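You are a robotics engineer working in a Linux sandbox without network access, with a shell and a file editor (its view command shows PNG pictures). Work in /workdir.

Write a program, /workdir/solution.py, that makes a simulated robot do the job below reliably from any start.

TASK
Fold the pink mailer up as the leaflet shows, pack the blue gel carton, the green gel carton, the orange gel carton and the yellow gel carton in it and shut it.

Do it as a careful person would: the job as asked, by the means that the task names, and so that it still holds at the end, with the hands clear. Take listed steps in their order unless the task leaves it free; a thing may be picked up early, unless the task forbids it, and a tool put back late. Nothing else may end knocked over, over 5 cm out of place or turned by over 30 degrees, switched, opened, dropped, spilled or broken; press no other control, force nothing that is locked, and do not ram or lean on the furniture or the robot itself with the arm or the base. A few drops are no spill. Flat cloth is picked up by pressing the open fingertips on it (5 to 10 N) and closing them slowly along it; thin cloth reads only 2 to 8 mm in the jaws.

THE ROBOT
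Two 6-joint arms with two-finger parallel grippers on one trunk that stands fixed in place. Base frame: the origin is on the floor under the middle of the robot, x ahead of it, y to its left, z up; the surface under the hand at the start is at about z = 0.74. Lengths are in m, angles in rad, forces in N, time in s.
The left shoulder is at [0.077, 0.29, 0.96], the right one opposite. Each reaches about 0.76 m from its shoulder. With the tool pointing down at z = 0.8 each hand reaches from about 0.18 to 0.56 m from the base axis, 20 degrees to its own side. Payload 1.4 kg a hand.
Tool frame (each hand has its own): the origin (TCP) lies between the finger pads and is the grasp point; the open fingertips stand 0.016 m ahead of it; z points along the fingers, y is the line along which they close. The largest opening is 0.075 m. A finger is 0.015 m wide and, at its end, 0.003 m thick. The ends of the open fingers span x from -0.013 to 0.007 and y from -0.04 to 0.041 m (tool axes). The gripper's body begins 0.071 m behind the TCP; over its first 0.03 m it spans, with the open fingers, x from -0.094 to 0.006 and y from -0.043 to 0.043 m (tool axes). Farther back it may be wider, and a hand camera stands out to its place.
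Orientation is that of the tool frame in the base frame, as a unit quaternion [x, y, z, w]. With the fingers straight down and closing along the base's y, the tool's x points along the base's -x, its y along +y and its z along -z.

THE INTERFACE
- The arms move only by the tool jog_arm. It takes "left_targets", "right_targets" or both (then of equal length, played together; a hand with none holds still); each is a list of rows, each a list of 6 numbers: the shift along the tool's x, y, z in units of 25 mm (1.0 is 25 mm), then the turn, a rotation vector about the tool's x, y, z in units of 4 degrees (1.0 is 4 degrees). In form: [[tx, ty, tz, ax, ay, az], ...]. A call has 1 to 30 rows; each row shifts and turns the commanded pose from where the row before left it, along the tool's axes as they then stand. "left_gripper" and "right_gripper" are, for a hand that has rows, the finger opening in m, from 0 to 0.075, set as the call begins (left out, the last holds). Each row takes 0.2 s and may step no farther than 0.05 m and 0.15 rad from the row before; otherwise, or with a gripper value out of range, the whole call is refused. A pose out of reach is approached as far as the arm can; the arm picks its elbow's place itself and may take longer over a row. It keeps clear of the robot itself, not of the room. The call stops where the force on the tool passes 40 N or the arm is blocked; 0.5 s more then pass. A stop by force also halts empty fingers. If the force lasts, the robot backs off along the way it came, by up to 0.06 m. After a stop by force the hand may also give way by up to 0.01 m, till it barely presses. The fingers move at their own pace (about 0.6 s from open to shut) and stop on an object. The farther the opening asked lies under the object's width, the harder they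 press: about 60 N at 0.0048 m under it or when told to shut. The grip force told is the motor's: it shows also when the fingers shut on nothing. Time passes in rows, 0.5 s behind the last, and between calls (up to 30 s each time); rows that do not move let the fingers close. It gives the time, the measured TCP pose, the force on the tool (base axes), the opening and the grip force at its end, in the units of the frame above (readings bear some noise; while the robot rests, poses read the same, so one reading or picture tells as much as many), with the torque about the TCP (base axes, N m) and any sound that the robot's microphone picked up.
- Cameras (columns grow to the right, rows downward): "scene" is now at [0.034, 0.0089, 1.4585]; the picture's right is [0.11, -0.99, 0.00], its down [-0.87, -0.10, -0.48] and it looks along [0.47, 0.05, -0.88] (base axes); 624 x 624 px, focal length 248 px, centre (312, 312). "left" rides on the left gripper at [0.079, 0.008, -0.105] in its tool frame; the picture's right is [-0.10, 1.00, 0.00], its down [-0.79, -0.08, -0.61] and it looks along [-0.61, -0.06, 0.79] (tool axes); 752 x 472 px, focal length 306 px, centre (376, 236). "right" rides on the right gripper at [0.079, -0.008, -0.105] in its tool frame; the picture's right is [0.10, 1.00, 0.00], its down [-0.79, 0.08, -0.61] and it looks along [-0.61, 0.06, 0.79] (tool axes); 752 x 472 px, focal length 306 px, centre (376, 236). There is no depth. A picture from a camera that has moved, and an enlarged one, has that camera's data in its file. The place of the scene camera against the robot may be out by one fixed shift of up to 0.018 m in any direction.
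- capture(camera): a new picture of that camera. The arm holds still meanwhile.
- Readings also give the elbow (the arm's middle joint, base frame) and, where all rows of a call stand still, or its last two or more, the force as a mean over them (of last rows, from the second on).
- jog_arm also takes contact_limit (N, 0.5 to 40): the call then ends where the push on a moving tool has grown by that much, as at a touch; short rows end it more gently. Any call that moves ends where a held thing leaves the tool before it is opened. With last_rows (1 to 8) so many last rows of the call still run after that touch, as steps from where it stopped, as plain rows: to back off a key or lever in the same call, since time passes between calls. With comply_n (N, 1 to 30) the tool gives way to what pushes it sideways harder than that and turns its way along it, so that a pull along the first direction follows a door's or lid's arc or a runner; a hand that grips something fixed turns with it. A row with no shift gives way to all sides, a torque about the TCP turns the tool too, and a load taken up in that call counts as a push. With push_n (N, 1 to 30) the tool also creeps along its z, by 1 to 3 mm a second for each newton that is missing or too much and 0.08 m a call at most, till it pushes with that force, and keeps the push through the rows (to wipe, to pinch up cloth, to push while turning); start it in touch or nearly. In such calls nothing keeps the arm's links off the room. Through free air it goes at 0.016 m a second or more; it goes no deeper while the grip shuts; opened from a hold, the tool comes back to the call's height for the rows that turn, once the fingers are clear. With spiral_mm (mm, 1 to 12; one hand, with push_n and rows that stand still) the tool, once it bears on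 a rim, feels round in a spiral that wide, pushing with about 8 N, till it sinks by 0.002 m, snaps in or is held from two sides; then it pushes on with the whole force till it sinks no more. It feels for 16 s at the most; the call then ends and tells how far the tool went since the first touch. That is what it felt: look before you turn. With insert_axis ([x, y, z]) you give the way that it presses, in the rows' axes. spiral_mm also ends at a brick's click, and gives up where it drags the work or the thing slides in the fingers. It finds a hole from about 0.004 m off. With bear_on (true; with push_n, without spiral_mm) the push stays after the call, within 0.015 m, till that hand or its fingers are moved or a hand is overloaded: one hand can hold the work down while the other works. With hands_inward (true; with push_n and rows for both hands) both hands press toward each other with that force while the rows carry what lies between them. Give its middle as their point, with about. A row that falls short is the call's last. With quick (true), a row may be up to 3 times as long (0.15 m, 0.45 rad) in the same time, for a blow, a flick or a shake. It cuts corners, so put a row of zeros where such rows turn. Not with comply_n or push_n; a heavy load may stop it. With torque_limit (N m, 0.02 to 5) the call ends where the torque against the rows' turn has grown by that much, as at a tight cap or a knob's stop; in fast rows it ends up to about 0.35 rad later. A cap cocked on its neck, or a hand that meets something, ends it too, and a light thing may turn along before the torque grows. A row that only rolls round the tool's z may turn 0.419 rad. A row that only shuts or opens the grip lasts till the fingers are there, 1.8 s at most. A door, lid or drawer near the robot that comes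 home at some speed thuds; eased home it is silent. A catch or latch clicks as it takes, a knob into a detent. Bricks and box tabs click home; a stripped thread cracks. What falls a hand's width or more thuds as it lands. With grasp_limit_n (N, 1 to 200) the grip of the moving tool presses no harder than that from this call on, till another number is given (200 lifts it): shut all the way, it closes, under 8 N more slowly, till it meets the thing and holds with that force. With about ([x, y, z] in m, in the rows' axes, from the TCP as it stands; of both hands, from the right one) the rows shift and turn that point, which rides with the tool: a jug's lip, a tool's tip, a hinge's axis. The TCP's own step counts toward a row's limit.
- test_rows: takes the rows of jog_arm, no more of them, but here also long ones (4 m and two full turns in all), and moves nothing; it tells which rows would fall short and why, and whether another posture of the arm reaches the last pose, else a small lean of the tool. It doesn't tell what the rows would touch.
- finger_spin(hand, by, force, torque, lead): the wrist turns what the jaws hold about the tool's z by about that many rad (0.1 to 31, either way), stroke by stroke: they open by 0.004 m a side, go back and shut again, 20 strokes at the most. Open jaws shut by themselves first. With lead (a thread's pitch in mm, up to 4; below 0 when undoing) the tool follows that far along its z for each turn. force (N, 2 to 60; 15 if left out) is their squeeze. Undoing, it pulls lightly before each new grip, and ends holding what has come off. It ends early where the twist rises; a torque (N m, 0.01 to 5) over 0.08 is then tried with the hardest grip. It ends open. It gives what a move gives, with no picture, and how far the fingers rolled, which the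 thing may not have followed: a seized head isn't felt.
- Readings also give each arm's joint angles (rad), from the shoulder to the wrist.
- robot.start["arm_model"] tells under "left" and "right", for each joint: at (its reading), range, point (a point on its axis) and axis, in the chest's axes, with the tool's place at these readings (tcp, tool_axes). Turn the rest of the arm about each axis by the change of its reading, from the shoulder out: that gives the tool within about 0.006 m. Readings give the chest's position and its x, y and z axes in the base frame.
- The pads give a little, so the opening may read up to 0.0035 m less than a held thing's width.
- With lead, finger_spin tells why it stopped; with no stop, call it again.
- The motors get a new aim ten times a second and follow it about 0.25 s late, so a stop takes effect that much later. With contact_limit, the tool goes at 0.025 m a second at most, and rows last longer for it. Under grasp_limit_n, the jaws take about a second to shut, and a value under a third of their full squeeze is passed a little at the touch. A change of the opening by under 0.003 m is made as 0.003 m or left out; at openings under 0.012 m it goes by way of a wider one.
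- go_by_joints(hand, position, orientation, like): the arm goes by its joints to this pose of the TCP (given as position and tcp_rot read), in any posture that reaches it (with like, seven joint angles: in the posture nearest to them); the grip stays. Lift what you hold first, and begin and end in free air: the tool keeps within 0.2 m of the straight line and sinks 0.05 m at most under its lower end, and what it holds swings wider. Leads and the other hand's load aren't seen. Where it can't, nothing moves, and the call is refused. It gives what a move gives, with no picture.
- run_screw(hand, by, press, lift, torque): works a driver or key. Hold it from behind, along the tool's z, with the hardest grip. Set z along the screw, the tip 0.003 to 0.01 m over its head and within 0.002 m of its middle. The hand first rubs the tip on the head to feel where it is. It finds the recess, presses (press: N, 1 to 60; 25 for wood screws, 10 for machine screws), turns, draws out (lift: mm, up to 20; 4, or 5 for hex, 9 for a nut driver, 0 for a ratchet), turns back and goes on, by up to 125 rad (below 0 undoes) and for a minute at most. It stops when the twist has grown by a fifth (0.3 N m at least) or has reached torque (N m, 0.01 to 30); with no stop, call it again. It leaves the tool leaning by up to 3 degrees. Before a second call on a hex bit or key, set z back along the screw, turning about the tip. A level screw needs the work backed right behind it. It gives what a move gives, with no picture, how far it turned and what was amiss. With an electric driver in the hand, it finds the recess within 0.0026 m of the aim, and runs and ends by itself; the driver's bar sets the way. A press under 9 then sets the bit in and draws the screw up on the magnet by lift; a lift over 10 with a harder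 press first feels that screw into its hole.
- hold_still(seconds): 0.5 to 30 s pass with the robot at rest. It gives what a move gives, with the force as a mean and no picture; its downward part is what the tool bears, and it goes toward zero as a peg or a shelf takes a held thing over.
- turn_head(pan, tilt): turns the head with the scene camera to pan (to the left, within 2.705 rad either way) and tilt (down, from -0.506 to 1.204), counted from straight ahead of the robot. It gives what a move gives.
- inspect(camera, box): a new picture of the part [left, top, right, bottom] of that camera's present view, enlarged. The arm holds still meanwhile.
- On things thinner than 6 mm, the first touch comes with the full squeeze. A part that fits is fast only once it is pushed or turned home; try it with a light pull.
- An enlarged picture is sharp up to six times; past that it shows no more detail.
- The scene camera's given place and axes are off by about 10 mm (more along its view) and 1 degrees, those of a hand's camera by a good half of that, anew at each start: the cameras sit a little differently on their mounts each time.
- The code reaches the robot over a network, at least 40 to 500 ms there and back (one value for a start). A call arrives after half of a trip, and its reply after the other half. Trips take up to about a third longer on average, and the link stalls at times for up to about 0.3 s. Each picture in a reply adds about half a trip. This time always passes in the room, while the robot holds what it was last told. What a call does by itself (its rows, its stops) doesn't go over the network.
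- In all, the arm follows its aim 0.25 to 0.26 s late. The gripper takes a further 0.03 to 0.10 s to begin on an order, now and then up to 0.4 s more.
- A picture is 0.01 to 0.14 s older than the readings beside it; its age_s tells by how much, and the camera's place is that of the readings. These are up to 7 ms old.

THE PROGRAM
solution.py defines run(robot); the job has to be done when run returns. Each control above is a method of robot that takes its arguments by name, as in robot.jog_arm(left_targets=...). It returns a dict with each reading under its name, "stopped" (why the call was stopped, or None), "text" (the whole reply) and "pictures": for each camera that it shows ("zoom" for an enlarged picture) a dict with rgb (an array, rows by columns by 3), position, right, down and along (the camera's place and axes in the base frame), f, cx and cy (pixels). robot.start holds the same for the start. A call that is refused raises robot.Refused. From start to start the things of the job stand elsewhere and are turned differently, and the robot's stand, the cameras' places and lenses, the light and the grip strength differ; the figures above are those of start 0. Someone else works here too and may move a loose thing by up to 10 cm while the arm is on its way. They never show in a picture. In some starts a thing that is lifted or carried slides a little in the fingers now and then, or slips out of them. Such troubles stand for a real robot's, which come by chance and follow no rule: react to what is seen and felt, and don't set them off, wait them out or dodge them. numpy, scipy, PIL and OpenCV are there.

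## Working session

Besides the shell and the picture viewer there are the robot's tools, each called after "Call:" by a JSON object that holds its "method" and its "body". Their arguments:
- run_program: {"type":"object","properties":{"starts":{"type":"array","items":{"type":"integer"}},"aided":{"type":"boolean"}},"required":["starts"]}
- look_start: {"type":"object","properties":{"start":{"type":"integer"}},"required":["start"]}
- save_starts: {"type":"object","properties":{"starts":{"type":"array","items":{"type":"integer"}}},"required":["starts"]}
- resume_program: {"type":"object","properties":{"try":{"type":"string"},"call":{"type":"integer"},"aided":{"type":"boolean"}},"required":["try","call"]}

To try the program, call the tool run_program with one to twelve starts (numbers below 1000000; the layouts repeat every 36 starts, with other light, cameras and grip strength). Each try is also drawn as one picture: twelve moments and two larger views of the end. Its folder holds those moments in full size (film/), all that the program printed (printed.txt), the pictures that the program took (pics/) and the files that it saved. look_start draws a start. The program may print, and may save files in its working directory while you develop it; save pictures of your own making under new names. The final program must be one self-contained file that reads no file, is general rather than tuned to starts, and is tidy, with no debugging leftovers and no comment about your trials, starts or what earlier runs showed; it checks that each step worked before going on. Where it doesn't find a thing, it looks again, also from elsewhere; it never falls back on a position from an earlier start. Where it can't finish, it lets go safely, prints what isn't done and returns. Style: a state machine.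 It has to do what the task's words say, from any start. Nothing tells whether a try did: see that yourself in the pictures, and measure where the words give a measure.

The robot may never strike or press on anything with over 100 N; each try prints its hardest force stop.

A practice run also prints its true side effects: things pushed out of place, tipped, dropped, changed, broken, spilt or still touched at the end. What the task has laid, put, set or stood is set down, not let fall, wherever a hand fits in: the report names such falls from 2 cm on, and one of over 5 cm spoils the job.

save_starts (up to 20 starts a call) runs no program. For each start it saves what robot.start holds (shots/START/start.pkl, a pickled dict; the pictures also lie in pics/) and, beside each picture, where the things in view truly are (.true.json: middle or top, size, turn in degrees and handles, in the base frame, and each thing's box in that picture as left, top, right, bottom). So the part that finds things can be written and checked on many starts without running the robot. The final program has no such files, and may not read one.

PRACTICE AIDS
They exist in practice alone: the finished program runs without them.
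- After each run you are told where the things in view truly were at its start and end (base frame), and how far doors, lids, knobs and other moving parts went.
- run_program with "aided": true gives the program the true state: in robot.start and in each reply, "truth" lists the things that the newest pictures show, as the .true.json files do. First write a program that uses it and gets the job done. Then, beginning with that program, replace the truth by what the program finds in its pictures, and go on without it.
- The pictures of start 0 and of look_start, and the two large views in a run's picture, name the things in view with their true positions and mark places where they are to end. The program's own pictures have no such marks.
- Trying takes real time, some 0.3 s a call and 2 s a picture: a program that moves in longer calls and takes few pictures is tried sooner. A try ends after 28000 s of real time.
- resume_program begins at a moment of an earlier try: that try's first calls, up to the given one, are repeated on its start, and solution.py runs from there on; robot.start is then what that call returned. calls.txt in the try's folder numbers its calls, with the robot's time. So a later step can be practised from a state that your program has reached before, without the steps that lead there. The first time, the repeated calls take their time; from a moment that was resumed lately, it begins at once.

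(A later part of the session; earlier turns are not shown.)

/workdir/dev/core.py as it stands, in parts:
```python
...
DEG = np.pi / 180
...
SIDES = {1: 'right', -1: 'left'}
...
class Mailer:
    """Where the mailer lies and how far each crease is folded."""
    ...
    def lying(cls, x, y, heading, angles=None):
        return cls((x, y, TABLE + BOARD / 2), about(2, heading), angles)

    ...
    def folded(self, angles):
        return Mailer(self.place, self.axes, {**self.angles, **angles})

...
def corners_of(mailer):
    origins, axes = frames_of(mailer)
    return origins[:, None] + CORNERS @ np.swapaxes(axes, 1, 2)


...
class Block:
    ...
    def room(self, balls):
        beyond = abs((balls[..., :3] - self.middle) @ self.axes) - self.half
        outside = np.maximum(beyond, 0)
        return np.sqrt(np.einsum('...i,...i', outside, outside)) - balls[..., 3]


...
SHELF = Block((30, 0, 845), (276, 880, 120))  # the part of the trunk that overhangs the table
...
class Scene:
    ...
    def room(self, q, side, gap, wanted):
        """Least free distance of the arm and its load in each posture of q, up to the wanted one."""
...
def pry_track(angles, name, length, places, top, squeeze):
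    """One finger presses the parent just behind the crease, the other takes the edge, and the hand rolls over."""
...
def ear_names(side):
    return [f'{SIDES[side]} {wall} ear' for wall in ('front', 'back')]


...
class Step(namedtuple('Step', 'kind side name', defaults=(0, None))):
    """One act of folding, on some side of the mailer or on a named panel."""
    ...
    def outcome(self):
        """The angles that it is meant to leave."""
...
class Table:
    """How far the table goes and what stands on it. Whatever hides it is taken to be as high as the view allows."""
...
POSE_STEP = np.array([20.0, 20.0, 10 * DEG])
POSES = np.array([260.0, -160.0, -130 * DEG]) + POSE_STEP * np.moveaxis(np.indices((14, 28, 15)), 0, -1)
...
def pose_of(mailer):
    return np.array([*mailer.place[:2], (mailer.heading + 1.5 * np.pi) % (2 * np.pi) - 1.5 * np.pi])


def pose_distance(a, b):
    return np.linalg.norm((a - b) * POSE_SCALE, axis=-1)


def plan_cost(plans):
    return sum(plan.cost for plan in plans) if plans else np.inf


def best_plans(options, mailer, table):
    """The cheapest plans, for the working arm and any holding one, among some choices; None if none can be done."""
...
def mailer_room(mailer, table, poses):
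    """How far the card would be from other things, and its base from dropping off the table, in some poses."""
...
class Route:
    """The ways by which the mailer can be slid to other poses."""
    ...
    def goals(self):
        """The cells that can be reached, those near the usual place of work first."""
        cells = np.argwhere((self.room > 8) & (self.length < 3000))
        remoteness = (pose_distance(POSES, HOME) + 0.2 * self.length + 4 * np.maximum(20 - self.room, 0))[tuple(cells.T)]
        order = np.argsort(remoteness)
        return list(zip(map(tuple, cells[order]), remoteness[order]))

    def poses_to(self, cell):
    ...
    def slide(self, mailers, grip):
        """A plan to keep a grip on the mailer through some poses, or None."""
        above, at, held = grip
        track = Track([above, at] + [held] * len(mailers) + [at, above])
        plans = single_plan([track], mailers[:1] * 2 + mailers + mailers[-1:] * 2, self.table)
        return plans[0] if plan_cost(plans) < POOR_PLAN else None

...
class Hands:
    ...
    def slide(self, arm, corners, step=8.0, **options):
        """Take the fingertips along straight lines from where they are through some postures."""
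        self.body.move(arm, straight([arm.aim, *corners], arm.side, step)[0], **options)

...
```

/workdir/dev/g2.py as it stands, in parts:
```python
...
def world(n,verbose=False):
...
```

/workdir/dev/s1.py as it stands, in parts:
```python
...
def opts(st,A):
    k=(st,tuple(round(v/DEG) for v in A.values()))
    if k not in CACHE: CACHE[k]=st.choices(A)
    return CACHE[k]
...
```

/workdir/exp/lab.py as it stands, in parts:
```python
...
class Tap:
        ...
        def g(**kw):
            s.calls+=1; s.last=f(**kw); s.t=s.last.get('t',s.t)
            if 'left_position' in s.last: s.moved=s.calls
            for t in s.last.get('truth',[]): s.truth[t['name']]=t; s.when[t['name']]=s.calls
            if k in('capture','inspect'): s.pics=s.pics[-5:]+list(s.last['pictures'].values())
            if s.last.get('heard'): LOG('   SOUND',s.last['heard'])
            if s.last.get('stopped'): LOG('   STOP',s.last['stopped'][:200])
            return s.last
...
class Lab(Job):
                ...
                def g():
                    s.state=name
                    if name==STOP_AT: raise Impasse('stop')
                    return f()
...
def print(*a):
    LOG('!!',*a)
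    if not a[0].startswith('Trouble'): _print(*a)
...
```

```bash
cd /workdir && export OMP_NUM_THREADS=1 && cat > dev/s10.py <<'EOF'
from s1 import *
def show(n,hs):
    v,m,cs,tray,S=world(n); flat=m.angles; raised={**flat,**Step('pry front').outcome()}; pry,fold=opts(Step('pry front'),flat),opts(Step('fold front'),raised)
    r=Route(m,S,True); print(n,(pose_of(m)/(1,1,DEG)+(0,0,90)).round(),'least',r.least)
    rows={}
    for h in hs:
        k=int((h-90+130)/10)
        for i in range(9,-1,-1):
            s=''
            for j in range(23,10,-1):
                rm=r.room[i,j,k]
                if rm<0: s+='.'; continue
                mm=Mailer.lying(*POSES[i,j,k]); c=plan_cost(best_plans(pry,mm,S))
                if c<.9: c=max(c,plan_cost(best_plans(fold,mm.folded(raised),S)))
                s+='-' if rm<8 and c>=1 else 'x' if c>=1 else 'abcdefghij'[int(c*10)] if rm<8 else str(int(c*10))
            rows[i]=rows.get(i,'%d '%POSES[i,0,0,0])+s+' '
    print('    '+' '.join('%-13s'%h for h in hs),' y 300..60')
    for i in rows: print(rows[i])
for n in eval(sys.argv[1]): show(n,range(0,101,10))
EOF
(python3 dev/s10.py "[6,19]" > /tmp/p0.txt & python3 dev/s10.py "[30,33]" > /tmp/p1.txt; wait; cat /tmp/p0.txt /tmp/p1.txt); sed -n '/^def pry_press/,/^def back_track/p' src/37_moves.py
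```

```text
6 [327. 188.  18.] least 4
    0             10            20            30            40            50            60            70            80            90            100            y 300..60
440 ------------- ------------- ------------- --------eeddd ----dddccdddd -ddcccdddd--- -cdddcd------ dcd---------- ----------dde ------dddeddd ---ddd3ddde-- 
420 ------------- ------------- ------------- -------ddddcd ---ddddcddddd dddccdddd---- ccddcd------- dcd---------- ----------dde ------dddeeee ---dd333dde-- 
400 ----x-------- ------------- ----------edd ------ddddcde ---ddcddddddd dccddddd----- ddddd-------- dde---------- ----------dde -----x3ddeddd ---d3343ddee- 
380 ---xx-------- -----x------- ---------dddd -----ddcddedd --dcccdddddd- cccdddd------ ddddd-------- dd----------- ----------dee ----xxxddeddd ---33343ddee- 
360 ---xx-------- ----xx------- --------dddde -----dcdeedde --ccc-dddd--- ccddddd------ dddd--------- d------------ -----xx--ddee ---xxx3ddeeee -xxx3343ddee- 
340 --xxx-------- ---xxxx------ -----xxx----- ------------- ------------- ------------- ------------- -----x------- --xxxxx------ --xxxxxx----- --xx33443ddef 
320 -xxxx-------- --xxxxx------ ----xxxx----- ----x---x---- ------------- ----xx------- ------------- ----xxx------ --xxxxxx----- -xxxxxxx----- --xxxxxxx---- 
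300 xxxxxx------- --xxxxx------ ---xxxxxx---- ----xxxxxx--- ----xx------- ---xxx------- ----xx------- x--xxxx------ xxxxxxxx----- --xxxxxxxx--- --xxxxxxxx--- 
280 xxxxxx------- -xxxxxxx----- --xxxxxxxx--- ---xxxxxxxxx- ---xxxx-xxxxx --xxxxxx----- ---xxxxx----- xxxxxxx----.. xxxxxxxxx-... ---xxxxxx--.. --xxxxxxxx-.. 
260 xxxxxx------- xxxxxxxx----- -xxxxxxxxx--- --xxxxxxxxxx- -xxxxxxxx-... --xxxxx-..... -xxxx--...... xxx--........ ----......... -----........ --xx-........ 
19 [301. 164.  59.] least 4
    0             10            20            30            40            50            60            70            80            90            100            y 300..60
440 ------------- ------------- ------------- --------eeddd ----eddccdddd dddcccdddd--- ccdddcd------ dcd---------- ----------dde ------dddeddd ---ddddddde-- 
420 ------------- ------------- ------------- -------ddddcd ---ddddcddddd dddccdddd---- ccddcd------- dcd---------- ----------dde ------dddeeee ---ddddddde-- 
400 ------------- ------------- ----------edd ------ddddcde ---ddcddddddd dccddddd----- ddddd-------- dde---------- ----------dde ------dddeddd ---dddedddee- 
380 ------------- ------------- ---------dddd -----ddcddedd --dcccdddddd- cccdddd------ ddddd-------- dd----------- ----------dee -------ddeddd ---dddedddee- 
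360 ------------- ------------- --------dddde -----dcdeedd- --ccc-dddd--- ccddddd------ dddd--------- d------------ ---------ddee ------dddeeee ----ddedddee- 
340 ------------- ------------- ------------- ------------- ------------- ------------- ------------- ------------- ------------- ------------- ----ddeedddef 
320 ------------- ------------- ------------- ------------- ------------- ------------- ------------- ------------- ------------- ------------- xxx---------- 
300 ------------- ------------- ------------- ------------- ------------- ----xx------- ---------x--- ----------xxx -----------xx -x----------- xxxx--------- 
280 ------------- ------------- ------------- ------------- ---xxx------- ---xxxxxx---- ------xxxxx-- --------xxxxx xx--------xxx xxx---------x xxxxx-------- 
260 ------------. x------------ -xx---------- --xx--------- ---xxxx------ --xxxxxxxx--- --xx-xxxxxxxx --xxx--xxxxxx xxxxx----xxx. xxxx--x--x--. xxxxxx--x---. 
30 [280. 216.  44.] least 4
    0             10            20            30            40            50            60            70            80            90            100            y 300..60
440 ------------- ------------- ------------- --------eeddd ----dddccdddd -ddcccdddd--- ccdddcd------ dcd---------- ---------xdde ------d334dde ---ddd3334--- 
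420 ------------- ------------- ------------- -------ddddcd ---ddddcddddd dddccdddd---- ccddcd------- dcd---------- --------xxdde ------3334eee ---dd33334--- 
400 ------------- ------------- ----------edd ------ddddcde ---ddcddddddd dccddddd----- ddddd-------- dde-----x---- ------xxxxdde ----xx3334ddd ---3334334--- 
380 ------------- ------------- ---------dddd -----ddcddedd --dcccdddddd- cccdddd------ ddddd-------- dd-----xx---- -----xxxxx--- ---xxxx334dde --x3334333g-- 
360 ------------- ------------- --------dddde -----dcdeeddd --ccc-dddd--- ccddddd------ dddd---x----- d-----xxx---- ---xxxxxx3de- -xxxxx3334ee- xxxx3343335-- 
340 ----x-------- ------------- ------------- ------------- ------------- ------x------ -----xxx----- ----xxxxx---- --xxxxxxxx--- xxxxxxxxxx--- xxxx334433x-- 
320 ---xx-------- ----xx------- ------------- ----x-------- ----xx------- -----xx------ ----xxxx----- ---xxxxxx---- -xxxxxxxxx--- xxxxxxxxxx--- xxxxxxxxxxx-- 
300 -xxxxxxx----- --xxxx------- ---xxx------- ---xxx------- ---xxx------- ---xxxx------ --xxxxxx----- -xxxxxxxx---- xxxxxxxxxx--- xxxxxxxxxx--- xxxxxxxxxxx-- 
280 xxxxxxxx----- -xxxxx------- --xxxxx------ -xxxxx------- -xxxxx------- --xxxxx------ -xxxxxxx----- xxxxxxxxx---- xxxxxxxxx---- -xxxxxxxxx--- xxxxxxxxxxx-- 
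260 xxxxxxxxx---- xxxxxxxxx---- xxxxxxx------ xxxxxxx------ xxxxxxx------ xxxxxxx------ xxxxxxxx----- xxxxxxxxx---. xxxxxxxxxx-.. -xxxxxxxxxx.. xxxxxxxxxxx.. 
33 [326. 178.  17.] least 4
    0             10            20            30            40            50            60            70            80            90            100            y 300..60
440 ------------- ------------- ------------- --------eeddd ----dddccdddd -ddcccdddd--- -cdddcd------ dcd---------- ----------dde ------dddeddd ---ddddddde-- 
420 ------------- ------------- ------------- -------ddddcd ---ddddcddddd dddccdddd---- ccddcd------- dcd---------- ----------dde ------dddeeee ---dd3dddde-- 
400 ------------- ------------- ----------edd ------ddddcde ---ddcddddddd dccddddd----- ddddd-------- dde---------- ----------dde ------3ddeddd ---d334ddd--- 
380 ------------- ------------- ---------dddd -----ddcddedd --dcccdddddd- cccdddd------ ddddd-------- dd----------- ----------dee -----xxddeddd ---33343dde-- 
360 --xx--------- ----x-------- --------dddde -----dcdeeddd --ccc-dddd--- ccddddd------ dddd--------- d------------ -----xx--ddee ----xx33deeee ---x33433de-- 
340 --xxx-------- ---xxx------- -----x------- -----x------- -----x------- -----x------- -----x------- -----xx------ -----xxx----- ----xxxxx---- ---x334433de- 
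320 -xxxx-------- --xxxxx------ ----xxx------ ----xxx------ -----xx------ ----xxx------ ----xxx------ ----xxxx----- ----xxxx----- ---xxxxxxx--- ---xxxxxxxx-- 
300 xxxxxx------- -xxxxxxx----- ---xxxxx----- ----xxxx----- ----xxxx----- ---xxxxx----- ----xxxx----- ----xxxx----- ---xxxxxx---- ----xxxxxxx-- ---xxxxxxxxx- 
280 xxxxxxx------ -xxxxxxxx---- --xxxxxxx---- ---xxxxxx---- ---xxxxxx---- ---xxxxxx---- ---xxxxxx---- ---xxxxxx--.. ---xxxxxx--.. ----xxxxxx-.. ---xxxxxxx--. 
260 xxxxxxxx----- xxxxxxxxx---- -xxxxxxxxxx-- --xxxxxxxx--- --xxxxxxx--.. --xxxxx--.... --xxxx-...... --xx-........ ----......... -----........ ------....... 
def pry_press(squeeze, roll):
    """How hard the inner finger has to press; less once the rising panel keeps it from sliding."""
    return (1.2 * squeeze + 4) * np.interp(roll, [20 * DEG, 45 * DEG], [1.0, 0.72])


def pry_track(angles, name, length, places, top, squeeze):
    """One finger presses the parent just behind the crease, the other takes the edge, and the hand rolls over."""
    mailer, panel, rest = at_origin(angles), PANELS[name], angles.get(name, 0.0)
    sign, lean, along = combinations([1, -1], np.arange(-30, 31, 7.5) * DEG, places)
    axes = jaw_axes(panel.outward, -UP, sign, lean)
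    width = length * np.cos(rest) + BOARD / 2 * np.sin(rest) + PRY_BACK
    anchor = panel_spot(name, -PRY_BACK, along) + UP * (TABLE + BOARD + 5.5 * abs(np.sin(lean))[:, None])
    held = [other for other in PANELS if name in (other, PANELS[other].parent) and other != 'lid']

    def station(roll, angle, gap, back=0.0, **more):
        rolled = turn(roll * panel.axis)
        return Station(mailer.folded({name: angle}), anchor + rolled @ (panel.outward * gap / 2 + UP * back),
                       rolled @ axes, gap, held=held, **more)

    level = -BOARD / width if rest < 5 * DEG else 0.0
    stations = [station(level, rest, width + 4, 30 + 2 * length * np.sin(rest), touch=False, cost=8 * lean ** 2),
                station(level, rest, width + 4, 3)]
    inner = np.outer(sign, (0, -width / 2, 0))
    stations += [station(roll, rest + roll - level, width, force=-UP * pry_press(squeeze, roll), spot=TIP + inner)
                 for roll in np.linspace(level, top, 6)]
    stations += [station(top, kept(rest + top), width + 4, back, touch=back < 10) for back in (2, 35)]
    return Track(stations, name=name, width=width, inner=inner, top=top, squeeze=squeeze)


def hold_track(shapes, spots, may_tip=False):
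    """The shut fingers press on the base while the mailer takes some shapes."""
    axes = np.tile(DOWNWARD, (len(spots), 1, 1))
    tips = np.repeat([(u, v, TABLE + BOARD) for u, v in spots], len(DOWNWARD), 0) + UP * tip_reach(axes, UP)
    pressing = Station(shapes[0], tips, axes, force=-UP * HOLD_PRESS)
    pressing.allow_for(shapes[1:])
    above = Station(shapes[0].tipped() if may_tip else shapes[0], tips + UP * (25 + 30 * may_tip), axes, touch=False)
    return Track([above, Station(shapes[0], tips + UP * 2, axes), pressing, Station(shapes[-1], tips + UP * 25, axes, touch=False)])


def ear_names(side):
    return [f'{SIDES[side]} {wall} ear' for wall in ('front', 'back')]


def cinch_track(angles, side):
    """The slanted backs of the open fingers press on two ears and close, which stands the front and back walls up."""
    mailer, ears, spots = at_origin(angles), ear_names(side), []
    for ear, end in zip(ears, (-1, 1)):
        edge = np.c_[np.array(EAR_SHAPE[3:5]) * (side, end), (0, 0)]
        spots.append(edge[0] + np.interp(44.0, end * mailer.point(ear, edge)[:, 1], (0, 1)) * (edge[1] - edge[0]))
    upright = {'front': 94 * DEG, 'back': 94 * DEG, **dict.fromkeys(ears, 92 * DEG)}
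    sign, lean, swing = combinations([1, -1], np.array([32, 36, 40]) * DEG, np.array([-8, 0, 8]) * DEG)
    stations = []
    for share in np.linspace(0, 1, 6):
        shape = mailer.folded({name: angles[name] + share * (angle - angles[name]) for name, angle in upright.items()})
        near, far = (shape.point(ear, spot) for ear, spot in zip(ears, spots))
        closing = unit((far - near) * (0, 1, 1))
        axes = about(2, swing) @ jaw_axes(closing, unit(closing * closing[2] - UP), sign, sign * lean)
        tips, gap = (near + far) / 2 + axes @ (TIP - FINGER_BACK), min(np.linalg.norm(far - near) - 14, 75.0)
        if not stations:
            stations = [Station(shape, tips + UP * 40, axes, gap, touch=False, cost=10 * (lean - 38 * DEG) ** 2 + 10 * swing ** 2),
                        Station(shape, tips + UP * 10, axes, gap, held=ears)]
        stations.append(Station(shape, tips, axes, gap, held=ears, force=-UP * CINCH_PRESS, spot=FINGER_BACK))
    return Track(stations + [Station(shape, tips + UP * 45, axes, gap, touch=False)])


def free_track(stations, **facts):
    return Track(stations, GRID_NEIGHBOURS, GRID_STEP_COST, **facts)


def push_station(mailer, name, spot, moments=None, away=0.0, back=0.0, deepest=14.0):
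    """The shut fingers touch the outside of a panel and bend some creases, or stand away from it or drawn back."""
    tips, depth = on_outside(mailer, name, spot, GRID)
    force = np.zeros(3)
    if moments:
        rates = [np.cross(mailer.way(crease, PANELS[crease].axis), mailer.point(name, spot) - mailer.point(crease, PANELS[crease].hinge))
                 for crease in moments]
        force = np.linalg.lstsq(rates, list(moments.values()), rcond=None)[0]
        force = force if len(moments) > 1 else mailer.way(name, UP) * (force @ force) / (force @ mailer.way(name, UP) + 1e-9)
    return Station(mailer, tips - away * mailer.way(name, UP) - back * GRID[:, :, 2], GRID, touch=not back, force=force,
                   held=[] if away else [name], cost=0.3 * shortfall(-depth, -0.4 * deepest, -deepest))


def stroke_stations(shapes, name, spots, moments, deepest=14.0):
    """The shut fingers come to a panel, push it through some shapes and go away."""
    return ([push_station(shapes[0], name, spots[0], away=16.0, back=25.0), push_station(shapes[0], name, spots[0], away=8.0)]
            + [push_station(*each[:1], name, *each[1:], deepest=deepest) for each in zip(shapes, spots, moments)]
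            + [push_station(shapes[-1], name, spots[-1], away=10.0, back=25.0)])


def fold_angles(first, last):
    """The angles of a crease on the way to a fold and, in three steps, back to where it then rests."""
    return np.r_[np.linspace(first, last, 2 + int((last - first) / (14 * DEG))), np.linspace(last, kept(last), 4)[1:]]


def crease_moments(name, angles, rest):
    """The moment of a panel's crease while it goes through some angles; it grows no further once the crease gives."""
    outline, panel = PANELS[name].outline, PANELS[name]
    length = np.ptp(outline[abs((outline - panel.hinge) @ panel.outward) < 0.1] @ panel.axis)
    most = np.maximum(np.maximum.accumulate(angles), rest / 0.64 + 10 * DEG)
    return CREASE * length * (angles - kept(most)) / (most - kept(most))


def ear_track(angles, name, last):
    """The shut fingers come in behind an ear, push it over and let it spring back.

    They slide down the ear as it turns inward, which keeps its wall from being pushed over.
    """
    mailer, wall, folds = at_origin(angles), PANELS[name].parent, fold_angles(angles[name], last)
    heights = np.interp(np.maximum.accumulate(folds), [70 * DEG, 130 * DEG, 150 * DEG], [34.0, 20.0, 16.0])
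    spots = panel_spot(name, np.full(len(folds), 52.0), PANELS[wall].outward[1] * (HALF_DEPTH + heights))
    shapes = [mailer.folded({name: angle}) for angle in folds]
    stations = stroke_stations(shapes, name, spots, [{name: moment} for moment in crease_moments(name, folds, angles[name])])
    if wall == 'back':
        for station in stations:
            station.allow_for([station.mailer.folded({wall: angles[wall] + sway * DEG}) for sway in (-8, 8)], [name, wall])
    return free_track(stations)


def stepping(count, steps, reach=1):
    """Neighbours and their costs for ways whose last choice, one of some steps, may change from station to station."""
    index = np.arange(count)[:, None]
    change = np.clip(index % steps + np.arange(-reach, reach + 1), 0, steps - 1) - index % steps
    return index + change, 0.02 * change ** 2


def pinch_ways(name, edges, pointing, slants, bends=(0.0,)):
    """Ways to pinch a panel by its faces, coming in over one of some edge points and bending its crease some more.

    Gives two functions of the mailer's shape: the fingertips and tools that pinch, and the stations that lead there.
    """
    panel, edges = PANELS[name], np.c_[edges, np.zeros(len(edges))]
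    sign, slant, index, bend = combinations([1, -1], slants, np.arange(len(edges)), bends)
    grip = jaw_axes(UP, pointing, sign, slant)

    def pinch(shape, depth=PINCH_DEPTH):
        origin, axes = shape.frames[name]
        bent = axes @ turn(np.multiply.outer(bend, panel.axis))
        return origin + axes @ panel.hinge + apply(bent, edges[index] + depth * grip[:, :, 2] - panel.hinge), bent @ grip

    def lead_in(lying, pinched, cost=0.0, below=9.0):
        axes, gap = pinch(pinched)[1], below + 33
        tips = lying.point(name, edges[index]) + PINCH_DEPTH * axes[:, :, 2] + (gap / 2 - below) * sign[:, None] * axes[:, :, 1]
        return [Station(lying, tips - 40 * axes[:, :, 2], axes, gap, touch=False), Station(lying, tips, axes, gap, cost=cost)]

    return pinch, lead_in, bend


def wall_stations(shapes, name, pinch, held, costs):
    """A pinched wall goes through some shapes; the hand presses the base on the table, which takes the crease's moment."""
    angles = np.array([shape.angles[name] for shape in shapes])
    moments = crease_moments(name, angles, 0.0)
    panel, stations = PANELS[name], []
    for shape, moment, cost in zip(shapes, moments, costs):
        tips, axes = pinch(shape)
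        press = 3 + moment / 80
        along = np.outer(np.clip(tips[:, 0], -90, 90), (1, 0, 0))
        centre = shape.point('base', panel.hinge + along - moment / press * panel.outward)
        stations.append(Station(shape, tips, axes, BOARD, held=held, force=-UP * press, cost=cost,
                                spot=TIP + apply(np.swapaxes(axes, 1, 2), centre - tips)))
    return stations + [Station(shape, *pinch(shape), 30.0, held=held),
                       Station(shape, *pinch(shape, -30.0), 30.0, touch=False)]


def front_track(angles, lead, last):
    """The fingers come down over the edge of the front wall, pinch it and fold it over."""
    mailer, edges = at_origin(angles), [(u, -LID_AT) for u in (-80, -45, 45, 80)]
    pinch, lead_in, _ = pinch_ways('front', edges, (0, 1, 0), np.arange(-60, 61, 10) * DEG)
    shapes = [mailer.folded({'front': angle}) for angle in fold_angles(angles['front'] + lead, last)]
    return Track(lead_in(mailer, shapes[0]) + wall_stations(shapes, 'front', pinch, ['front'], np.zeros(len(shapes))))


def back_track(angles, side, lead, last, toll=0.0):
```

```bash
cd /workdir && export OMP_NUM_THREADS=1 && cat > dev/s11.py <<'EOF'
from s1 import *
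v,m,cs,tray,S=world(7); S=Table(); flat=m.angles; raised={**flat,**Step('pry front').outcome()}
def show(title,o,A,hs=range(-30,101,10)):
    print(title); rows={}
    for h in hs:
        k=int((h-90+130)/10)
        for i in range(7,-1,-1):
            s=''
            for j in range(21,8,-2):
                c=plan_cost(best_plans(o,Mailer.lying(*POSES[i,j,k],A),S)); s+='-' if c>=1 else str(int(c*10))
            rows[i]=rows.get(i,'%d '%POSES[i,0,0,0])+s+' '
    print('    '+' '.join('%-7s'%h for h in hs),' y 260..20')
    for i in rows: print(rows[i])
w=sys.argv[1]
if w=='a':
    for top in(45,33): show('pry %d'%top,[(pry_track(flat,'front',63.0,[-90.,-60,-30,30,60,90],top*DEG,17.0),None)],flat)
    show('fold front',opts(Step('fold front'),raised),raised)
else:
    ears=[(s,ear_names(s)[1]) for s in SIDES]
    for e in ears:
        A=dict(flat); show('pry ear %s'%e[1],opts(Step('pry ear',*e),A),A); A.update(Step('pry ear',*e).outcome())
        show('raise',opts(Step('raise back',*e),A),A)
EOF
(timeout 550 python3 dev/s11.py a > /tmp/p0.txt & timeout 550 python3 dev/s11.py b > /tmp/p1.txt; wait; cat /tmp/p0.txt /tmp/p1.txt)
```

```text
pry 45
    -30     -20     -10     0       10      20      30      40      50      60      70      80      90      100      y 260..20
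400 ------3 ----543 ------- ------- ------- ----433 --33243 -33333- 233---- 33----- 4-----4 ----344 --33334 -3434-- 
380 ------- ------- ------- ------- ------- ----334 --33433 32333-- 233---- 33----- ------4 ----344 ---333- -3434-- 
360 ------- ------- ------- ------- ------- ---334- --2433- 2233--- 333---- 3------ ------4 ----345 --33444 -3434-- 
340 ------- ------- ------- ------- ------- ---3--5 --3334- ------- ------- ------- ------- ----344 --33544 -34335- 
320 ------- ------- ------- ------- ------- ------- ------- ------- ------- ------- ------- ------- --33435 -3333-- 
300 ------- ------- ------- ------- ------- ------- ------- ------- ------- ------- ------- ------- ------- -3333-- 
280 ------- ------- ------- ------- ------- ------- ------- ------- ------- ------- ------- ------- ------- ------- 
260 ------- ------- ------- ------- ------- ------- ------- ------- ------- ------- ------- ------- ------- ------- 
pry 33
    -30     -20     -10     0       10      20      30      40      50      60      70      80      90      100      y 260..20
400 --43221 --42211 --43211 ----333 --22221 -211111 1111111 1111111 1101112 0111122 1111222 1111122 1111122 1111221 
380 ---3222 ---3211 ---3323 ---3333 --21112 -111121 1111111 1111112 1111122 1111222 1111222 1111222 1111123 1111222 
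360 ----322 ----542 ------3 ------- ----233 2111112 1111112 1111122 1011222 1111223 1112223 1112223 1111222 1111222 
340 -----43 ------3 ------- ------- ------- ---1112 1111122 1111222 1111223 1111223 1112223 1112223 1112222 1111232 
320 -----54 ------- ------- ------- ------- ------- -211233 1112223 1112233 1122233 1111223 1112222 1111122 1111222 
300 ------- ------- ------- ------- ------- ------- ----333 --22233 1122233 1122333 1122233 1112223 1111222 1111122 
280 ------- ------- ------- ------- ------- ------- ------- --33234 -322334 1122234 1222233 1222223 1111122 1111222 
260 ------- ------- ------- ------- ------- ------- ------- ------- ------- 2223--- 2222233 1222223 2222223 1111122 
fold front
    -30     -20     -10     0       10      20      30      40      50      60      70      80      90      100      y 260..20
400 2-11000 --10000 -100000 --00000 -211100 2000000 0000000 0000000 0000000 0000000 0000000 0000000 000000- 0000000 
380 --11000 ---1100 ----211 -111111 -200000 0000000 0000000 0000000 0000000 0000000 0000000 0000001 0000001 0000010 
360 1--1000 -----00 ------- ------- ---11-- 0000000 0000000 0000000 0000000 0000000 0000000 0000000 0000001 0000010 
340 ------- ------- ------- ------- ------- ------- ------- ------- ------- ------- ------- ------- ------- 0000010 
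320 ------- ------- ------- ------- ------- ------- ------- ------- ------- ------- ------- ------- ------- ------- 
300 ------- ------- ------- ------- ------- ------- ------- ------- ------- ------- ------- ------- ------- ------- 
280 ------- ------- ------- ------- ------- ------- ------- ------- ------- ------- ------- ------- ------- ------- 
260 ------- ------- ------- ------- ------- ------- ------- ------- ------- ------- ------- ------- ------- ------- 
```

```bash
cd /workdir && export OMP_NUM_THREADS=1 && cat > dev/s12.py <<'EOF'
from s1 import *
import functools; print=functools.partial(print,flush=True)
flat=Mailer.lying(0,0,0).angles
if sys.argv[1]=='a':
    S=Table()
    for back in(80,70):
      A={**flat,'back':back*DEG}; B={**A,'front':23*DEG}
      for title,o,AA in(('pry',opts(Step('pry front'),A),A),('fold',opts(Step('fold front'),B),B)):
        print(title,back,[[round(float(plan_cost(best_plans(o,Mailer.lying(x,y,(h-90)*DEG,AA),S))),1) for x,y in((360,140),(380,80),(420,80))] for h in(-20,0,20,40,60)])
else:
  ears=[(s,ear_names(s)[1]) for s in SIDES]
  for n in (19,6,30,33):
    v,m,cs,tray,S=world(n); r=Route(m,S,True); out=[]
    cells=[c for c,_ in sorted(r.goals(),key=lambda g:r.length[g[0]])]; tried=[]
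    for pose in [pose_of(m)]+[POSES[c] for c in cells]:
        if any(pose_distance(pose,t)<35 for t in tried) or len(tried)>11: continue
        tried.append(pose); res=''
        for e in ears:
            A=dict(flat); cs=[]
            for kind in('pry ear','raise back','fold back'):
                st=Step(kind,*e); cs.append(plan_cost(best_plans(opts(st,A),Mailer.lying(*pose,A),S))); A={**A,**st.outcome()}
            res+=' | '+' '.join('%.1f'%c for c in cs)
        print(n,(pose/(1,1,DEG)+(0,0,90)).round(),res)
EOF
(timeout 550 python3 dev/s12.py a > /tmp/p0.txt 2>&1 & timeout 550 python3 dev/s12.py b > /tmp/p1.txt 2>&1; wait; cat /tmp/p0.txt /tmp/p1.txt); sed -n '/^def back_track/,/^def lift_track/p' src/37_moves.py; sed -n '/^def press_drag/,/^CARTON/p' src/37_moves.py; sed -n '/^def pinch_drag/,/^def /p' src/37_moves.py
```

```text
pry 80 [[inf, inf, inf], [inf, inf, inf], [inf, inf, inf], [inf, inf, inf], [inf, inf, inf]]
fold 80 [[inf, inf, inf], [inf, inf, inf], [inf, inf, inf], [inf, inf, inf], [inf, inf, inf]]
pry 70 [[inf, inf, inf], [inf, inf, inf], [inf, inf, inf], [inf, inf, inf], [inf, inf, inf]]
fold 70 [[inf, inf, inf], [inf, inf, inf], [inf, inf, inf], [inf, inf, inf], [inf, inf, inf]]
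19 [301. 164.  59.]  | inf inf inf | inf inf inf
19 [260. 160.  60.]  | 0.5 inf inf | inf inf inf
19 [280. 120.  60.]  | 0.3 inf inf | inf inf inf
19 [260. 200.  60.]  | 0.5 inf inf | inf inf inf
19 [260. 180.  40.]  | inf inf inf | inf inf inf
19 [280. 220.  50.]  | inf inf inf | inf inf inf
19 [260. 100.  70.]  | 0.3 inf inf | inf inf inf
19 [300.  80.  70.]  | 0.4 inf inf | inf inf inf
19 [260. 240.  70.]  | 0.6 inf inf | inf inf inf
19 [260. 240.  40.]  | 0.3 inf inf | inf 0.7 inf
19 [280.  60.  80.]  | 0.4 inf inf | inf inf inf
19 [260. 240.  90.]  | 0.5 inf inf | inf inf inf
6 [327. 188.  18.]  | 0.3 inf 0.1 | 0.2 0.5 0.1
6 [300. 160.  20.]  | 0.3 0.7 inf | 0.2 inf inf
6 [300. 220.  20.]  | 0.2 inf inf | 0.2 0.4 inf
6 [360. 200.  10.]  | 0.2 inf 0.1 | 0.2 inf 0.1
6 [320. 220.   0.]  | 0.2 0.7 0.1 | 0.2 inf 0.1
6 [280. 180.  10.]  | 0.2 0.6 inf | 0.2 inf inf
6 [280. 180.  30.]  | inf inf inf | inf 0.4 inf
6 [300. 200.  40.]  | inf inf inf | inf 0.6 inf
6 [260. 200.  20.]  | 0.3 0.4 inf | inf 0.3 inf
6 [280. 140.  30.]  | inf inf inf | inf inf inf
6 [280. 240.  10.]  | 0.2 0.3 inf | 0.2 0.4 inf
6 [260. 160.  20.]  | 0.3 0.5 inf | inf 0.6 inf
30 [280. 216.  44.]  | inf inf inf | inf 1.1 inf
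30 [280. 220.  30.]  | 0.3 inf inf | inf 0.3 inf
30 [280. 180.  50.]  | 0.6 inf inf | inf inf inf
30 [280. 220.  60.]  | 0.6 inf inf | inf inf inf
30 [260. 240.  50.]  | inf inf inf | inf inf inf
30 [280. 260.  40.]  | 0.3 inf inf | inf 0.5 inf
30 [320. 200.  40.]  | inf inf inf | inf 0.4 inf
30 [300. 240.  50.]  | inf inf inf | inf 1.2 inf
30 [280. 260.  60.]  | inf inf inf | inf inf inf
30 [260. 200.  20.]  | 0.3 0.4 inf | inf 0.4 inf
30 [260. 240.  20.]  | 0.2 0.4 inf | inf 0.4 inf
30 [320. 220.  60.]  | 0.6 inf inf | inf inf inf
33 [326. 178.  17.]  | 0.3 inf inf | 0.2 inf 0.1
33 [300. 180.  30.]  | inf inf inf | inf inf inf
33 [320. 220.  20.]  | 0.2 inf inf | 0.2 inf 0.2
33 [300. 200.  10.]  | 0.2 0.4 inf | 0.2 inf inf
33 [280. 160.  20.]  | 0.3 0.4 inf | inf inf inf
33 [280. 220.  20.]  | 0.2 0.4 inf | inf inf inf
33 [320. 200.  40.]  | inf inf inf | inf inf inf
33 [320. 220.   0.]  | 0.2 0.4 0.1 | 0.2 inf inf
33 [280. 180.   0.]  | 0.2 0.4 inf | 0.2 0.6 inf
33 [280. 160.  40.]  | inf inf inf | inf inf inf
33 [280. 200.  40.]  | inf inf inf | inf inf inf
33 [340. 240.  10.]  | 0.2 0.4 inf | 0.2 inf inf
def back_track(angles, side, lead, last, toll=0.0):
    """The fingers pinch a back ear that stands off the table, and straighten it while they fold the back wall."""
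    mailer, ear, bends = at_origin(angles), f'{SIDES[side]} back ear', np.arange(-20, 71, 10) * DEG
    edges = [(side * u, v) for u, v in ((142, 125), (151, 120), (159, 116), (167, 108), (167, 96))]
    slants = np.r_[32:60:4, 60:101:8] * DEG
    pinch, lead_in, bend = pinch_ways(ear, edges, (0, -1, 0), -side * slants, bends)
    shapes = [mailer.folded({'back': angle, ear: 0.0}) for angle in fold_angles(angles['back'] + lead, last)]
    costs = [np.where(bend > 4 * max(90 * DEG - shape.angles['back'], 0) + DEG, np.inf, 0.3 * bend ** 2)
             for shape in shapes]
    below = 9 + 30 * np.sin(max(angles[ear], 0)) * (angles['back'] > TIPPING)
    stations = lead_in(mailer, shapes[0], 4 * shortfall(-abs(bend - angles[ear]), -12 * DEG, -42 * DEG) + toll, below)
    stations += wall_stations(shapes, 'back', pinch, ['back', ear], costs)
    return Track(stations, *stepping(len(bend), len(bends), 2), bend=bend)


def flap_names(side):
    return [f'{SIDES[side]} {part}' for part in ('outer', 'top', 'inner')]


def flap_ways(side):
    """Upright tools that close across a side flap, their places along it and their costs."""
    sign, lean, along = combinations([1, -1], np.arange(-40, 41, 8) * DEG, [-30.0, -20.0, -10.0, 0.0, 10.0])
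    return jaw_axes(np.array([side, 0.0, 0.0]), -UP, sign, lean), along, lean ** 2


def under(mailer, name, out, along, axes):
    """Where a fingertip is when it touches the outside of a panel."""
    normal = mailer.way(name, UP)
    return mailer.point(name, panel_spot(name, out, along)) - normal * (BOARD / 2 + tip_reach(axes, normal))


def flap_shape(mailer, side, degrees):
    return mailer.folded(dict(zip(flap_names(side), np.array(degrees) * DEG)))


# Angles of the outer wall, its top and the inner wall; how far out on the last the finger lies; its push; the tool's tilt.
LIFT = [(8, 5, 28, 53, 0.8, 52), (22, 8, 32, 51, 1.6, 52), (43, 9, 34, 49, 1.8, 50), (63, 9, 35, 48, 1.9, 47),
        (79, 9, 35, 48, 2.0, 44), (88, 10, 37, 48, 2.3, 42), (76, 7, 31, 48, 1.5, 44), (63, 3, 25, 48, 0.8, 46),
        (51, 0, 19, 48, 0, 48)]
ROLL = [(58, 53, 15, 34, 0.7, 54), (70, 55, 16, 34, 1.1, 53), (79, 53, 16, 34, 0.8, 50), (88, 51, 15, 34, 0.7, 45),
        (90, 64, 21, 34, 2.6, 37), (90, 76, 28, 34, 4.2, 28), (90, 86, 36, 35, 5.0, 17), (90, 88, 52, 42, 4.0, 6),
        (90, 88, 62, 48, 3.4, 0), (90, 86, 76, 50, 3.4, 0)]
CURL_DEPTH, SEAT_LEVER = 6.5, 30.0


def lift_track(angles, side, steepness):
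def press_drag(angles, spot):
    """The shut fingertips press on a spot of something, which sticks to them better than to the table."""
    mailer, tips = at_origin(angles), spot + UP * tip_reach(DOWNWARD, UP)
    return [Station(mailer, tips + UP * 35, DOWNWARD, touch=False, cost=3 * (1 + DOWNWARD[:, 2, 2])),
            Station(mailer, tips + UP * 4, DOWNWARD), Station(mailer, tips, DOWNWARD, force=-UP * DRAG_PRESS)]


def wing_track(angles, side, last):
    """The shut fingers push a wing of the standing lid over; the lid gives way a little meanwhile."""
    mailer, name = at_origin(angles), f'{SIDES[side]} wing'
    folds = fold_angles(angles[name], last)
    moments = crease_moments(name, folds, angles[name])
    leans = 10 * DEG * np.cos(folds) * moments / moments.max()
    shapes = [mailer.folded({name: angle, 'lid': angles['lid'] + lean}) for angle, lean in zip(folds, leans)]
    return free_track(stroke_stations(shapes, name, [panel_spot(name, 43.0, 183.0)] * len(folds), [{name: m} for m in moments]))


def tuck_track(angles, last, lean):
    """The fingers pinch the tuck flap and fold it over; they push the lid back, since the wrist can't turn that far."""
    mailer, folds, stations = at_origin(angles), fold_angles(angles['tuck'], last), []
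    ways = [pinch_ways('tuck', [(side * u, v) for u, v in ((0, 315), (40, 315), (71, 315), (83, 311.5), (90, 303.5))],
                       (0, -1, 0), -side * np.arange(0, 81, 10) * DEG)[0] for side in SIDES]

    def pinch(shape, depth=PINCH_DEPTH):
        return [np.concatenate(parts) for parts in zip(*(way(shape, depth) for way in ways))]

    flat = (pinch(mailer)[0] - mailer.frames['tuck'][0]) @ mailer.frames['tuck'][1]
    cost = shortfall(-(flat @ PANELS['tuck'].normals.T - PANELS['tuck'].offsets).max(1), 13.0, 7.0)
    leans = np.r_[np.interp(folds[:-3], [last - 2 * lean, last], [-angles['lid'], lean]), np.linspace(lean, kept(lean), 4)[1:]]
    for fold, back, own, lid in zip(folds, leans, crease_moments('tuck', folds, angles['tuck']), crease_moments('lid', leans, 0.0)):
        shape = mailer.folded({'tuck': fold, 'lid': -back})
        tips, axes = pinch(shape)
        centre = shape.point('lid', panel_spot('lid', np.full(len(flat), LID_DEPTH * lid / max(own + lid, 1.0)), flat[:, 0]))
        stations.append(Station(shape, tips, axes, BOARD, held=['tuck'], force=-(own + lid) / LID_DEPTH * shape.way('lid', UP),
                                spot=TIP + apply(np.swapaxes(axes, 1, 2), centre - tips)))
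    return Track([Station(mailer, *pinch(mailer, -30.0), 30.0, touch=False, cost=cost), Station(mailer, *pinch(mailer), 30.0, held=['tuck'])]
                 + stations + [Station(shape, *pinch(shape), 30.0, held=['tuck']), Station(shape, *pinch(shape, -30.0), 30.0, touch=False)])


# Angles of the lid and the tuck flap; how far behind their crease one finger lies on the lid; the angle between the
# lid and the line of closing; the opening; the pushes on the lid and on the flap.
CLOSING = [(15, 106, 22, 77, 42.5, 2.4, 3.8), (33, 108, 29, 67, 42.5, 2.8, 4.1), (50, 112, 37, 60, 42.5, 3.8, 4.8),
           (61, 114, 40, 55, 42.5, 5.0, 5.3), (71, 114, 45, 38.5, 42.5, 6.0, 6.5), (77, 97, 32, 22, 62, 5.0, 0),
           (85, 92, 30, 16, 62, 6.0, 0), (92, 88, 30, 10, 62, 7.0, 0), (90, 90, 30, 12, 62, 0, 0)]


def closing_track(angles):
    """The open fingers straddle the crease of the tuck flap; one brings the lid down, the other keeps the flap bent in."""
    mailer, first = at_origin(angles), angles['lid'] / DEG + 9
    sign, along, lean = combinations([1, -1], [-40.0, -20.0, 0.0, 20.0, 40.0], np.arange(-56, 57, 8) * DEG)
    rows = [row for row in CLOSING if row[0] > first + 8]
    start = [np.interp(first, [-5] + [row[0] for row in CLOSING], [value] + [row[k] for row in CLOSING])
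             for k, value in enumerate((-5, 106, 16.3, 84, 42.5, 2.4, 3.8))]
    stations = []
    for lid, tuck, behind, slope, gap, on_lid, on_tuck in [(first, *start[1:])] + rows:
        shape = mailer.folded({'lid': lid * DEG, 'tuck': tuck * DEG})
        closing = shape.way('lid', (0, np.cos(slope * DEG), np.sin(slope * DEG)))
        axes = jaw_axes(closing, shape.way('lid', (0, -np.sin(slope * DEG), np.cos(slope * DEG))), sign, lean)
        corner = 5.5 * abs(np.sin(lean))[:, None] * shape.way('lid', (0, np.sin(slope * DEG), -np.cos(slope * DEG)))
        tips = shape.point('lid', panel_spot('lid', LID_DEPTH - behind, along) - UP * BOARD / 2) + closing * gap / 2 + corner
        if not stations:
            out = np.linalg.norm(tips[0] - corner[0] + closing * gap / 2 - shape.point('tuck', panel_spot('tuck', 0.0, along[0])))
            spot = panel_spot('tuck', out, 0.0)
            for share in (0, 0.5):
                early = mailer.folded({name: angles[name] + share * (shape.angles[name] - angles[name]) for name in ('lid', 'tuck')})
                place = tips + early.point('tuck', spot) - shape.point('tuck', spot) - 4 * closing
                if not share:
                    stations = [Station(early, place - 12 * early.way('tuck', UP) - 22 * axes[:, :, 2], axes, gap + 8, touch=False),
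                                Station(early, place - 7 * early.way('tuck', UP), axes, gap + 8, cost=(along / 60) ** 2)]
                stations.append(Station(early, place, axes, gap + 8, held=['tuck'], force=share * on_tuck * early.way('tuck', UP)))
        stations.append(Station(shape, tips, axes, gap, held=['lid', 'tuck'], cost=0.1 * lean ** 2,
                                force=on_lid * shape.way('lid', UP) + on_tuck * shape.way('tuck', UP)))
    return Track(stations + [Station(shape, tips + UP * 45, axes, gap, touch=False)], *stepping(len(lean), 15))


def shut_track(angles):
    """The fingertips press the lid down."""
    mailer, shut = at_origin(angles), np.pi - angles['back']
    lids = np.r_[np.linspace(angles['lid'], shut + 2 * DEG, 5), shut + np.array([1, 0, -3]) * DEG]
    shapes = [mailer.folded({'lid': angle, 'tuck': 95 * DEG}) for angle in lids]
    moments = [{'lid': 115.0 * push} for push in (1, 4, 5, 6, 10, 6, 2, 0)]
    return free_track(stroke_stations(shapes, 'lid', [panel_spot('lid', 115.0, 0.0)] * len(shapes), moments, 7.0))


CARTON = np.array([85.0, 36.0, 36.0])
def pinch_drag(angles):
    """The fingers come down over the standing front wall and pinch it."""
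    mailer, edges = at_origin(angles), [(u, -LID_AT) for u in (-70, -40, 40, 70)]
    pinch = pinch_ways('front', edges, (0, 1, 0), np.arange(-50, 51, 10) * DEG)[0]
    return [Station(mailer, *pinch(mailer, -25.0), 30.0, touch=False), Station(mailer, *pinch(mailer), 30.0, held=['front']),
            Station(mailer, *pinch(mailer), BOARD, held=['front'])]


def press_drag(angles, spot):
```

```bash
cd /workdir && export OMP_NUM_THREADS=1 && cat > dev/s13.py <<'EOF'
from s1 import *
flat=Mailer.lying(0,0,0).angles; A={**flat,'front':82*DEG}
for n,p,goal in((6,(353,200,77),(300,240,-10)),(30,(356,167,57),(320,180,-10))):
    v,m,cs,tray,S=world(n); m=Mailer.lying(p[0],p[1],(p[2]-90)*DEG,A); r=Route(m,S,True)
    cell=tuple(np.round((np.array([goal[0],goal[1],(goal[2]-90)*DEG])-POSES[0,0,0])/POSE_STEP).astype(int))
    print(n,'least',r.least,'len',r.length[cell])
    for mm in r.poses_to(cell)[::2]:
        ps=pose_of(mm); sl=r.slide([mm],r.grip); print('  ',(ps/(1,1,DEG)+(0,0,90)).round(),'room %.0f'%mailer_room(m,S,ps),'shelf %.0f'%SHELF.room(corners_of(mm)@np.eye(3,4)).min(),sl and (sl.side,round(sl.cost,2)))
v,m,cs,tray,S=world(19)
P=np.array([200.,-160,-180*DEG])+POSE_STEP*np.moveaxis(np.indices((12,32,28)),0,-1); R=mailer_room(m.folded(A),S,P); R0=mailer_room(m,S,P)
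for k in range(0,28):
    print('h',k*10-90,' '.join('%d:%d@%d'%(P[i,0,0,0],R[i,:,k].max(),P[0,R[i,:,k].argmax(),0,1]) for i in range(2,11) if R[i,:,k].max()>-12))
EOF
python3 dev/s13.py
```

```text
6 least 4 len 1471.936652667952
   [353. 200.  77.] room 9 shelf 6 (1, np.float64(0.81))
   [340. 200.  70.] room 0 shelf 0 None
   [340. 200.  63.] room 0 shelf 0 None
   [340. 200.  57.] room 0 shelf 0 None
   [340. 200.  50.] room 0 shelf 0 None
   [340. 200.  43.] room 0 shelf 4 None
   [335. 205.  38.] room 0 shelf 7 (1, np.float64(0.42))
   [325. 215.  32.] room 6 shelf 6 (1, np.float64(0.79))
   [318. 222.  26.] room 9 shelf 11 (1, np.float64(0.01))
   [314. 226.  18.] room 17 shelf 25 (1, np.float64(0.0))
   [310. 230.  10.] room 34 shelf 41 (1, np.float64(0.0))
   [306. 234.   2.] room 49 shelf 58 (-1, np.float64(0.0))
   [302. 238.  -6.] room 32 shelf 44 (1, np.float64(0.0))
30 least 4 len 806.7613392709949
   [356. 167.  57.] room 11 shelf 8 (1, np.float64(0.31))
   [347. 180.  50.] room 8 shelf 4 None
   [338. 194.  43.] room 7 shelf 2 None
   [329. 207.  37.] room 7 shelf 3 None
   [320. 220.  30.] room 9 shelf 5 None
   [314. 214.  21.] room 14 shelf 17 (1, np.float64(0.0))
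   [309. 209.  13.] room 20 shelf 32 (1, np.float64(0.0))
   [303. 203.   4.] room 12 shelf 50 (-1, np.float64(0.0))
   [305. 195.  -2.] room 29 shelf 56 (1, np.float64(0.03))
   [315. 185.  -8.] room 36 shelf 53 (1, np.float64(0.0))
h -90 240:32@400 260:28@400 280:16@400 300:13@380 320:11@380 340:8@0 360:11@-20 380:8@-40 400:8@-60
h -80 240:4@400 260:4@400 280:0@60 300:0@40 320:0@20 340:1@280 360:0@-20 380:0@-40 400:0@-60
h -70 240:0@120 260:0@80 280:0@60 300:0@40 320:0@20 340:0@0 360:0@-20 380:0@-40 400:0@-40
h -60 240:0@120 260:0@80 280:0@60 300:0@40 320:0@20 340:0@0 360:0@0 380:0@-20 400:0@-40
h -50 240:0@100 260:0@80 280:0@60 300:0@40 320:0@20 340:0@0 360:0@-20 380:0@-20 400:0@-40
h -40 240:0@120 260:0@80 280:0@60 300:0@40 320:0@20 340:0@0 360:0@-20 380:0@-40 400:0@-60
h -30 240:0@120 260:0@80 280:0@60 300:0@40 320:4@20 340:3@20 360:0@0 380:0@-20 400:0@-40
h -20 240:0@100 260:0@80 280:0@60 300:0@40 320:0@20 340:0@0 360:0@-20 380:0@-40 400:0@-40
h -10 240:0@100 260:0@80 280:0@60 300:0@40 320:0@20 340:0@0 360:0@-20 380:0@-40 400:0@-60
h 0 240:0@100 260:5@340 280:0@60 300:0@40 320:0@20 340:0@0 360:0@-20 380:0@-40 400:0@-60
h 10 240:0@80 260:0@60 280:1@300 300:0@20 320:0@20 340:0@0 360:0@-20 380:0@-40 400:0@-60
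h 20 240:0@60 260:0@60 280:0@40 300:0@20 320:0@0 340:0@-20 360:0@-40 380:0@-60 400:0@-80
h 30 240:0@60 260:0@40 280:0@20 300:0@0 320:0@-20 340:0@-40 360:0@-60 380:0@-80 400:0@-100
h 40 240:0@40 260:0@20 280:0@0 300:0@-20 320:0@-40 340:0@-60 360:0@-60 380:0@-80 400:0@-100
h 50 240:0@60 260:0@20 280:0@0 300:0@-20 320:0@-40 340:0@-60 360:0@-80 380:0@-100 400:0@-120
h 60 240:0@60 260:0@40 280:0@20 300:0@0 320:0@-20 340:0@-40 360:0@-60 380:0@-80 400:0@-100
h 70 240:0@80 260:0@60 280:0@40 300:0@0 320:0@-20 340:0@-20 360:0@-40 380:0@-60 400:0@-80
h 80 240:0@100 260:0@80 280:0@40 300:0@20 320:0@0 340:1@40 360:0@-40 380:0@-40 400:0@-60
h 90 240:0@100 260:0@80 280:0@60 300:0@40 320:0@20 340:8@0 360:1@0 380:0@-40 400:0@-60
h 100 240:0@120 260:0@80 280:0@60 300:0@40 320:6@260 340:4@280 360:0@-20 380:0@-40 400:0@-60
h 110 240:0@120 260:0@80 280:0@60 300:6@200 320:20@240 340:33@260 360:22@260 380:8@260 400:0@-40
h 120 240:0@120 260:0@80 280:7@120 300:24@180 320:43@220 340:43@240 360:42@240 380:30@240 400:17@240
h 130 240:0@100 260:12@100 280:30@100 300:43@140 320:43@160 340:43@180 360:43@200 380:43@220 400:30@220
h 140 240:20@140 260:40@160 280:43@140 300:43@100 320:43@120 340:43@160 360:43@180 380:43@200 400:41@200
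h 150 240:43@180 260:43@160 280:43@140 300:43@100 320:43@80 340:43@120 360:43@140 380:43@160 400:43@180
h 160 240:43@180 260:43@160 280:43@120 300:43@100 320:43@80 340:43@60 360:43@100 380:43@120 400:43@160
h 170 240:43@180 260:43@140 280:43@120 300:43@100 320:43@80 340:43@60 360:43@40 380:43@100 400:43@120
h 180 240:43@160 260:43@140 280:43@120 300:43@100 320:43@80 340:43@60 360:43@40 380:43@20 400:43@80
```

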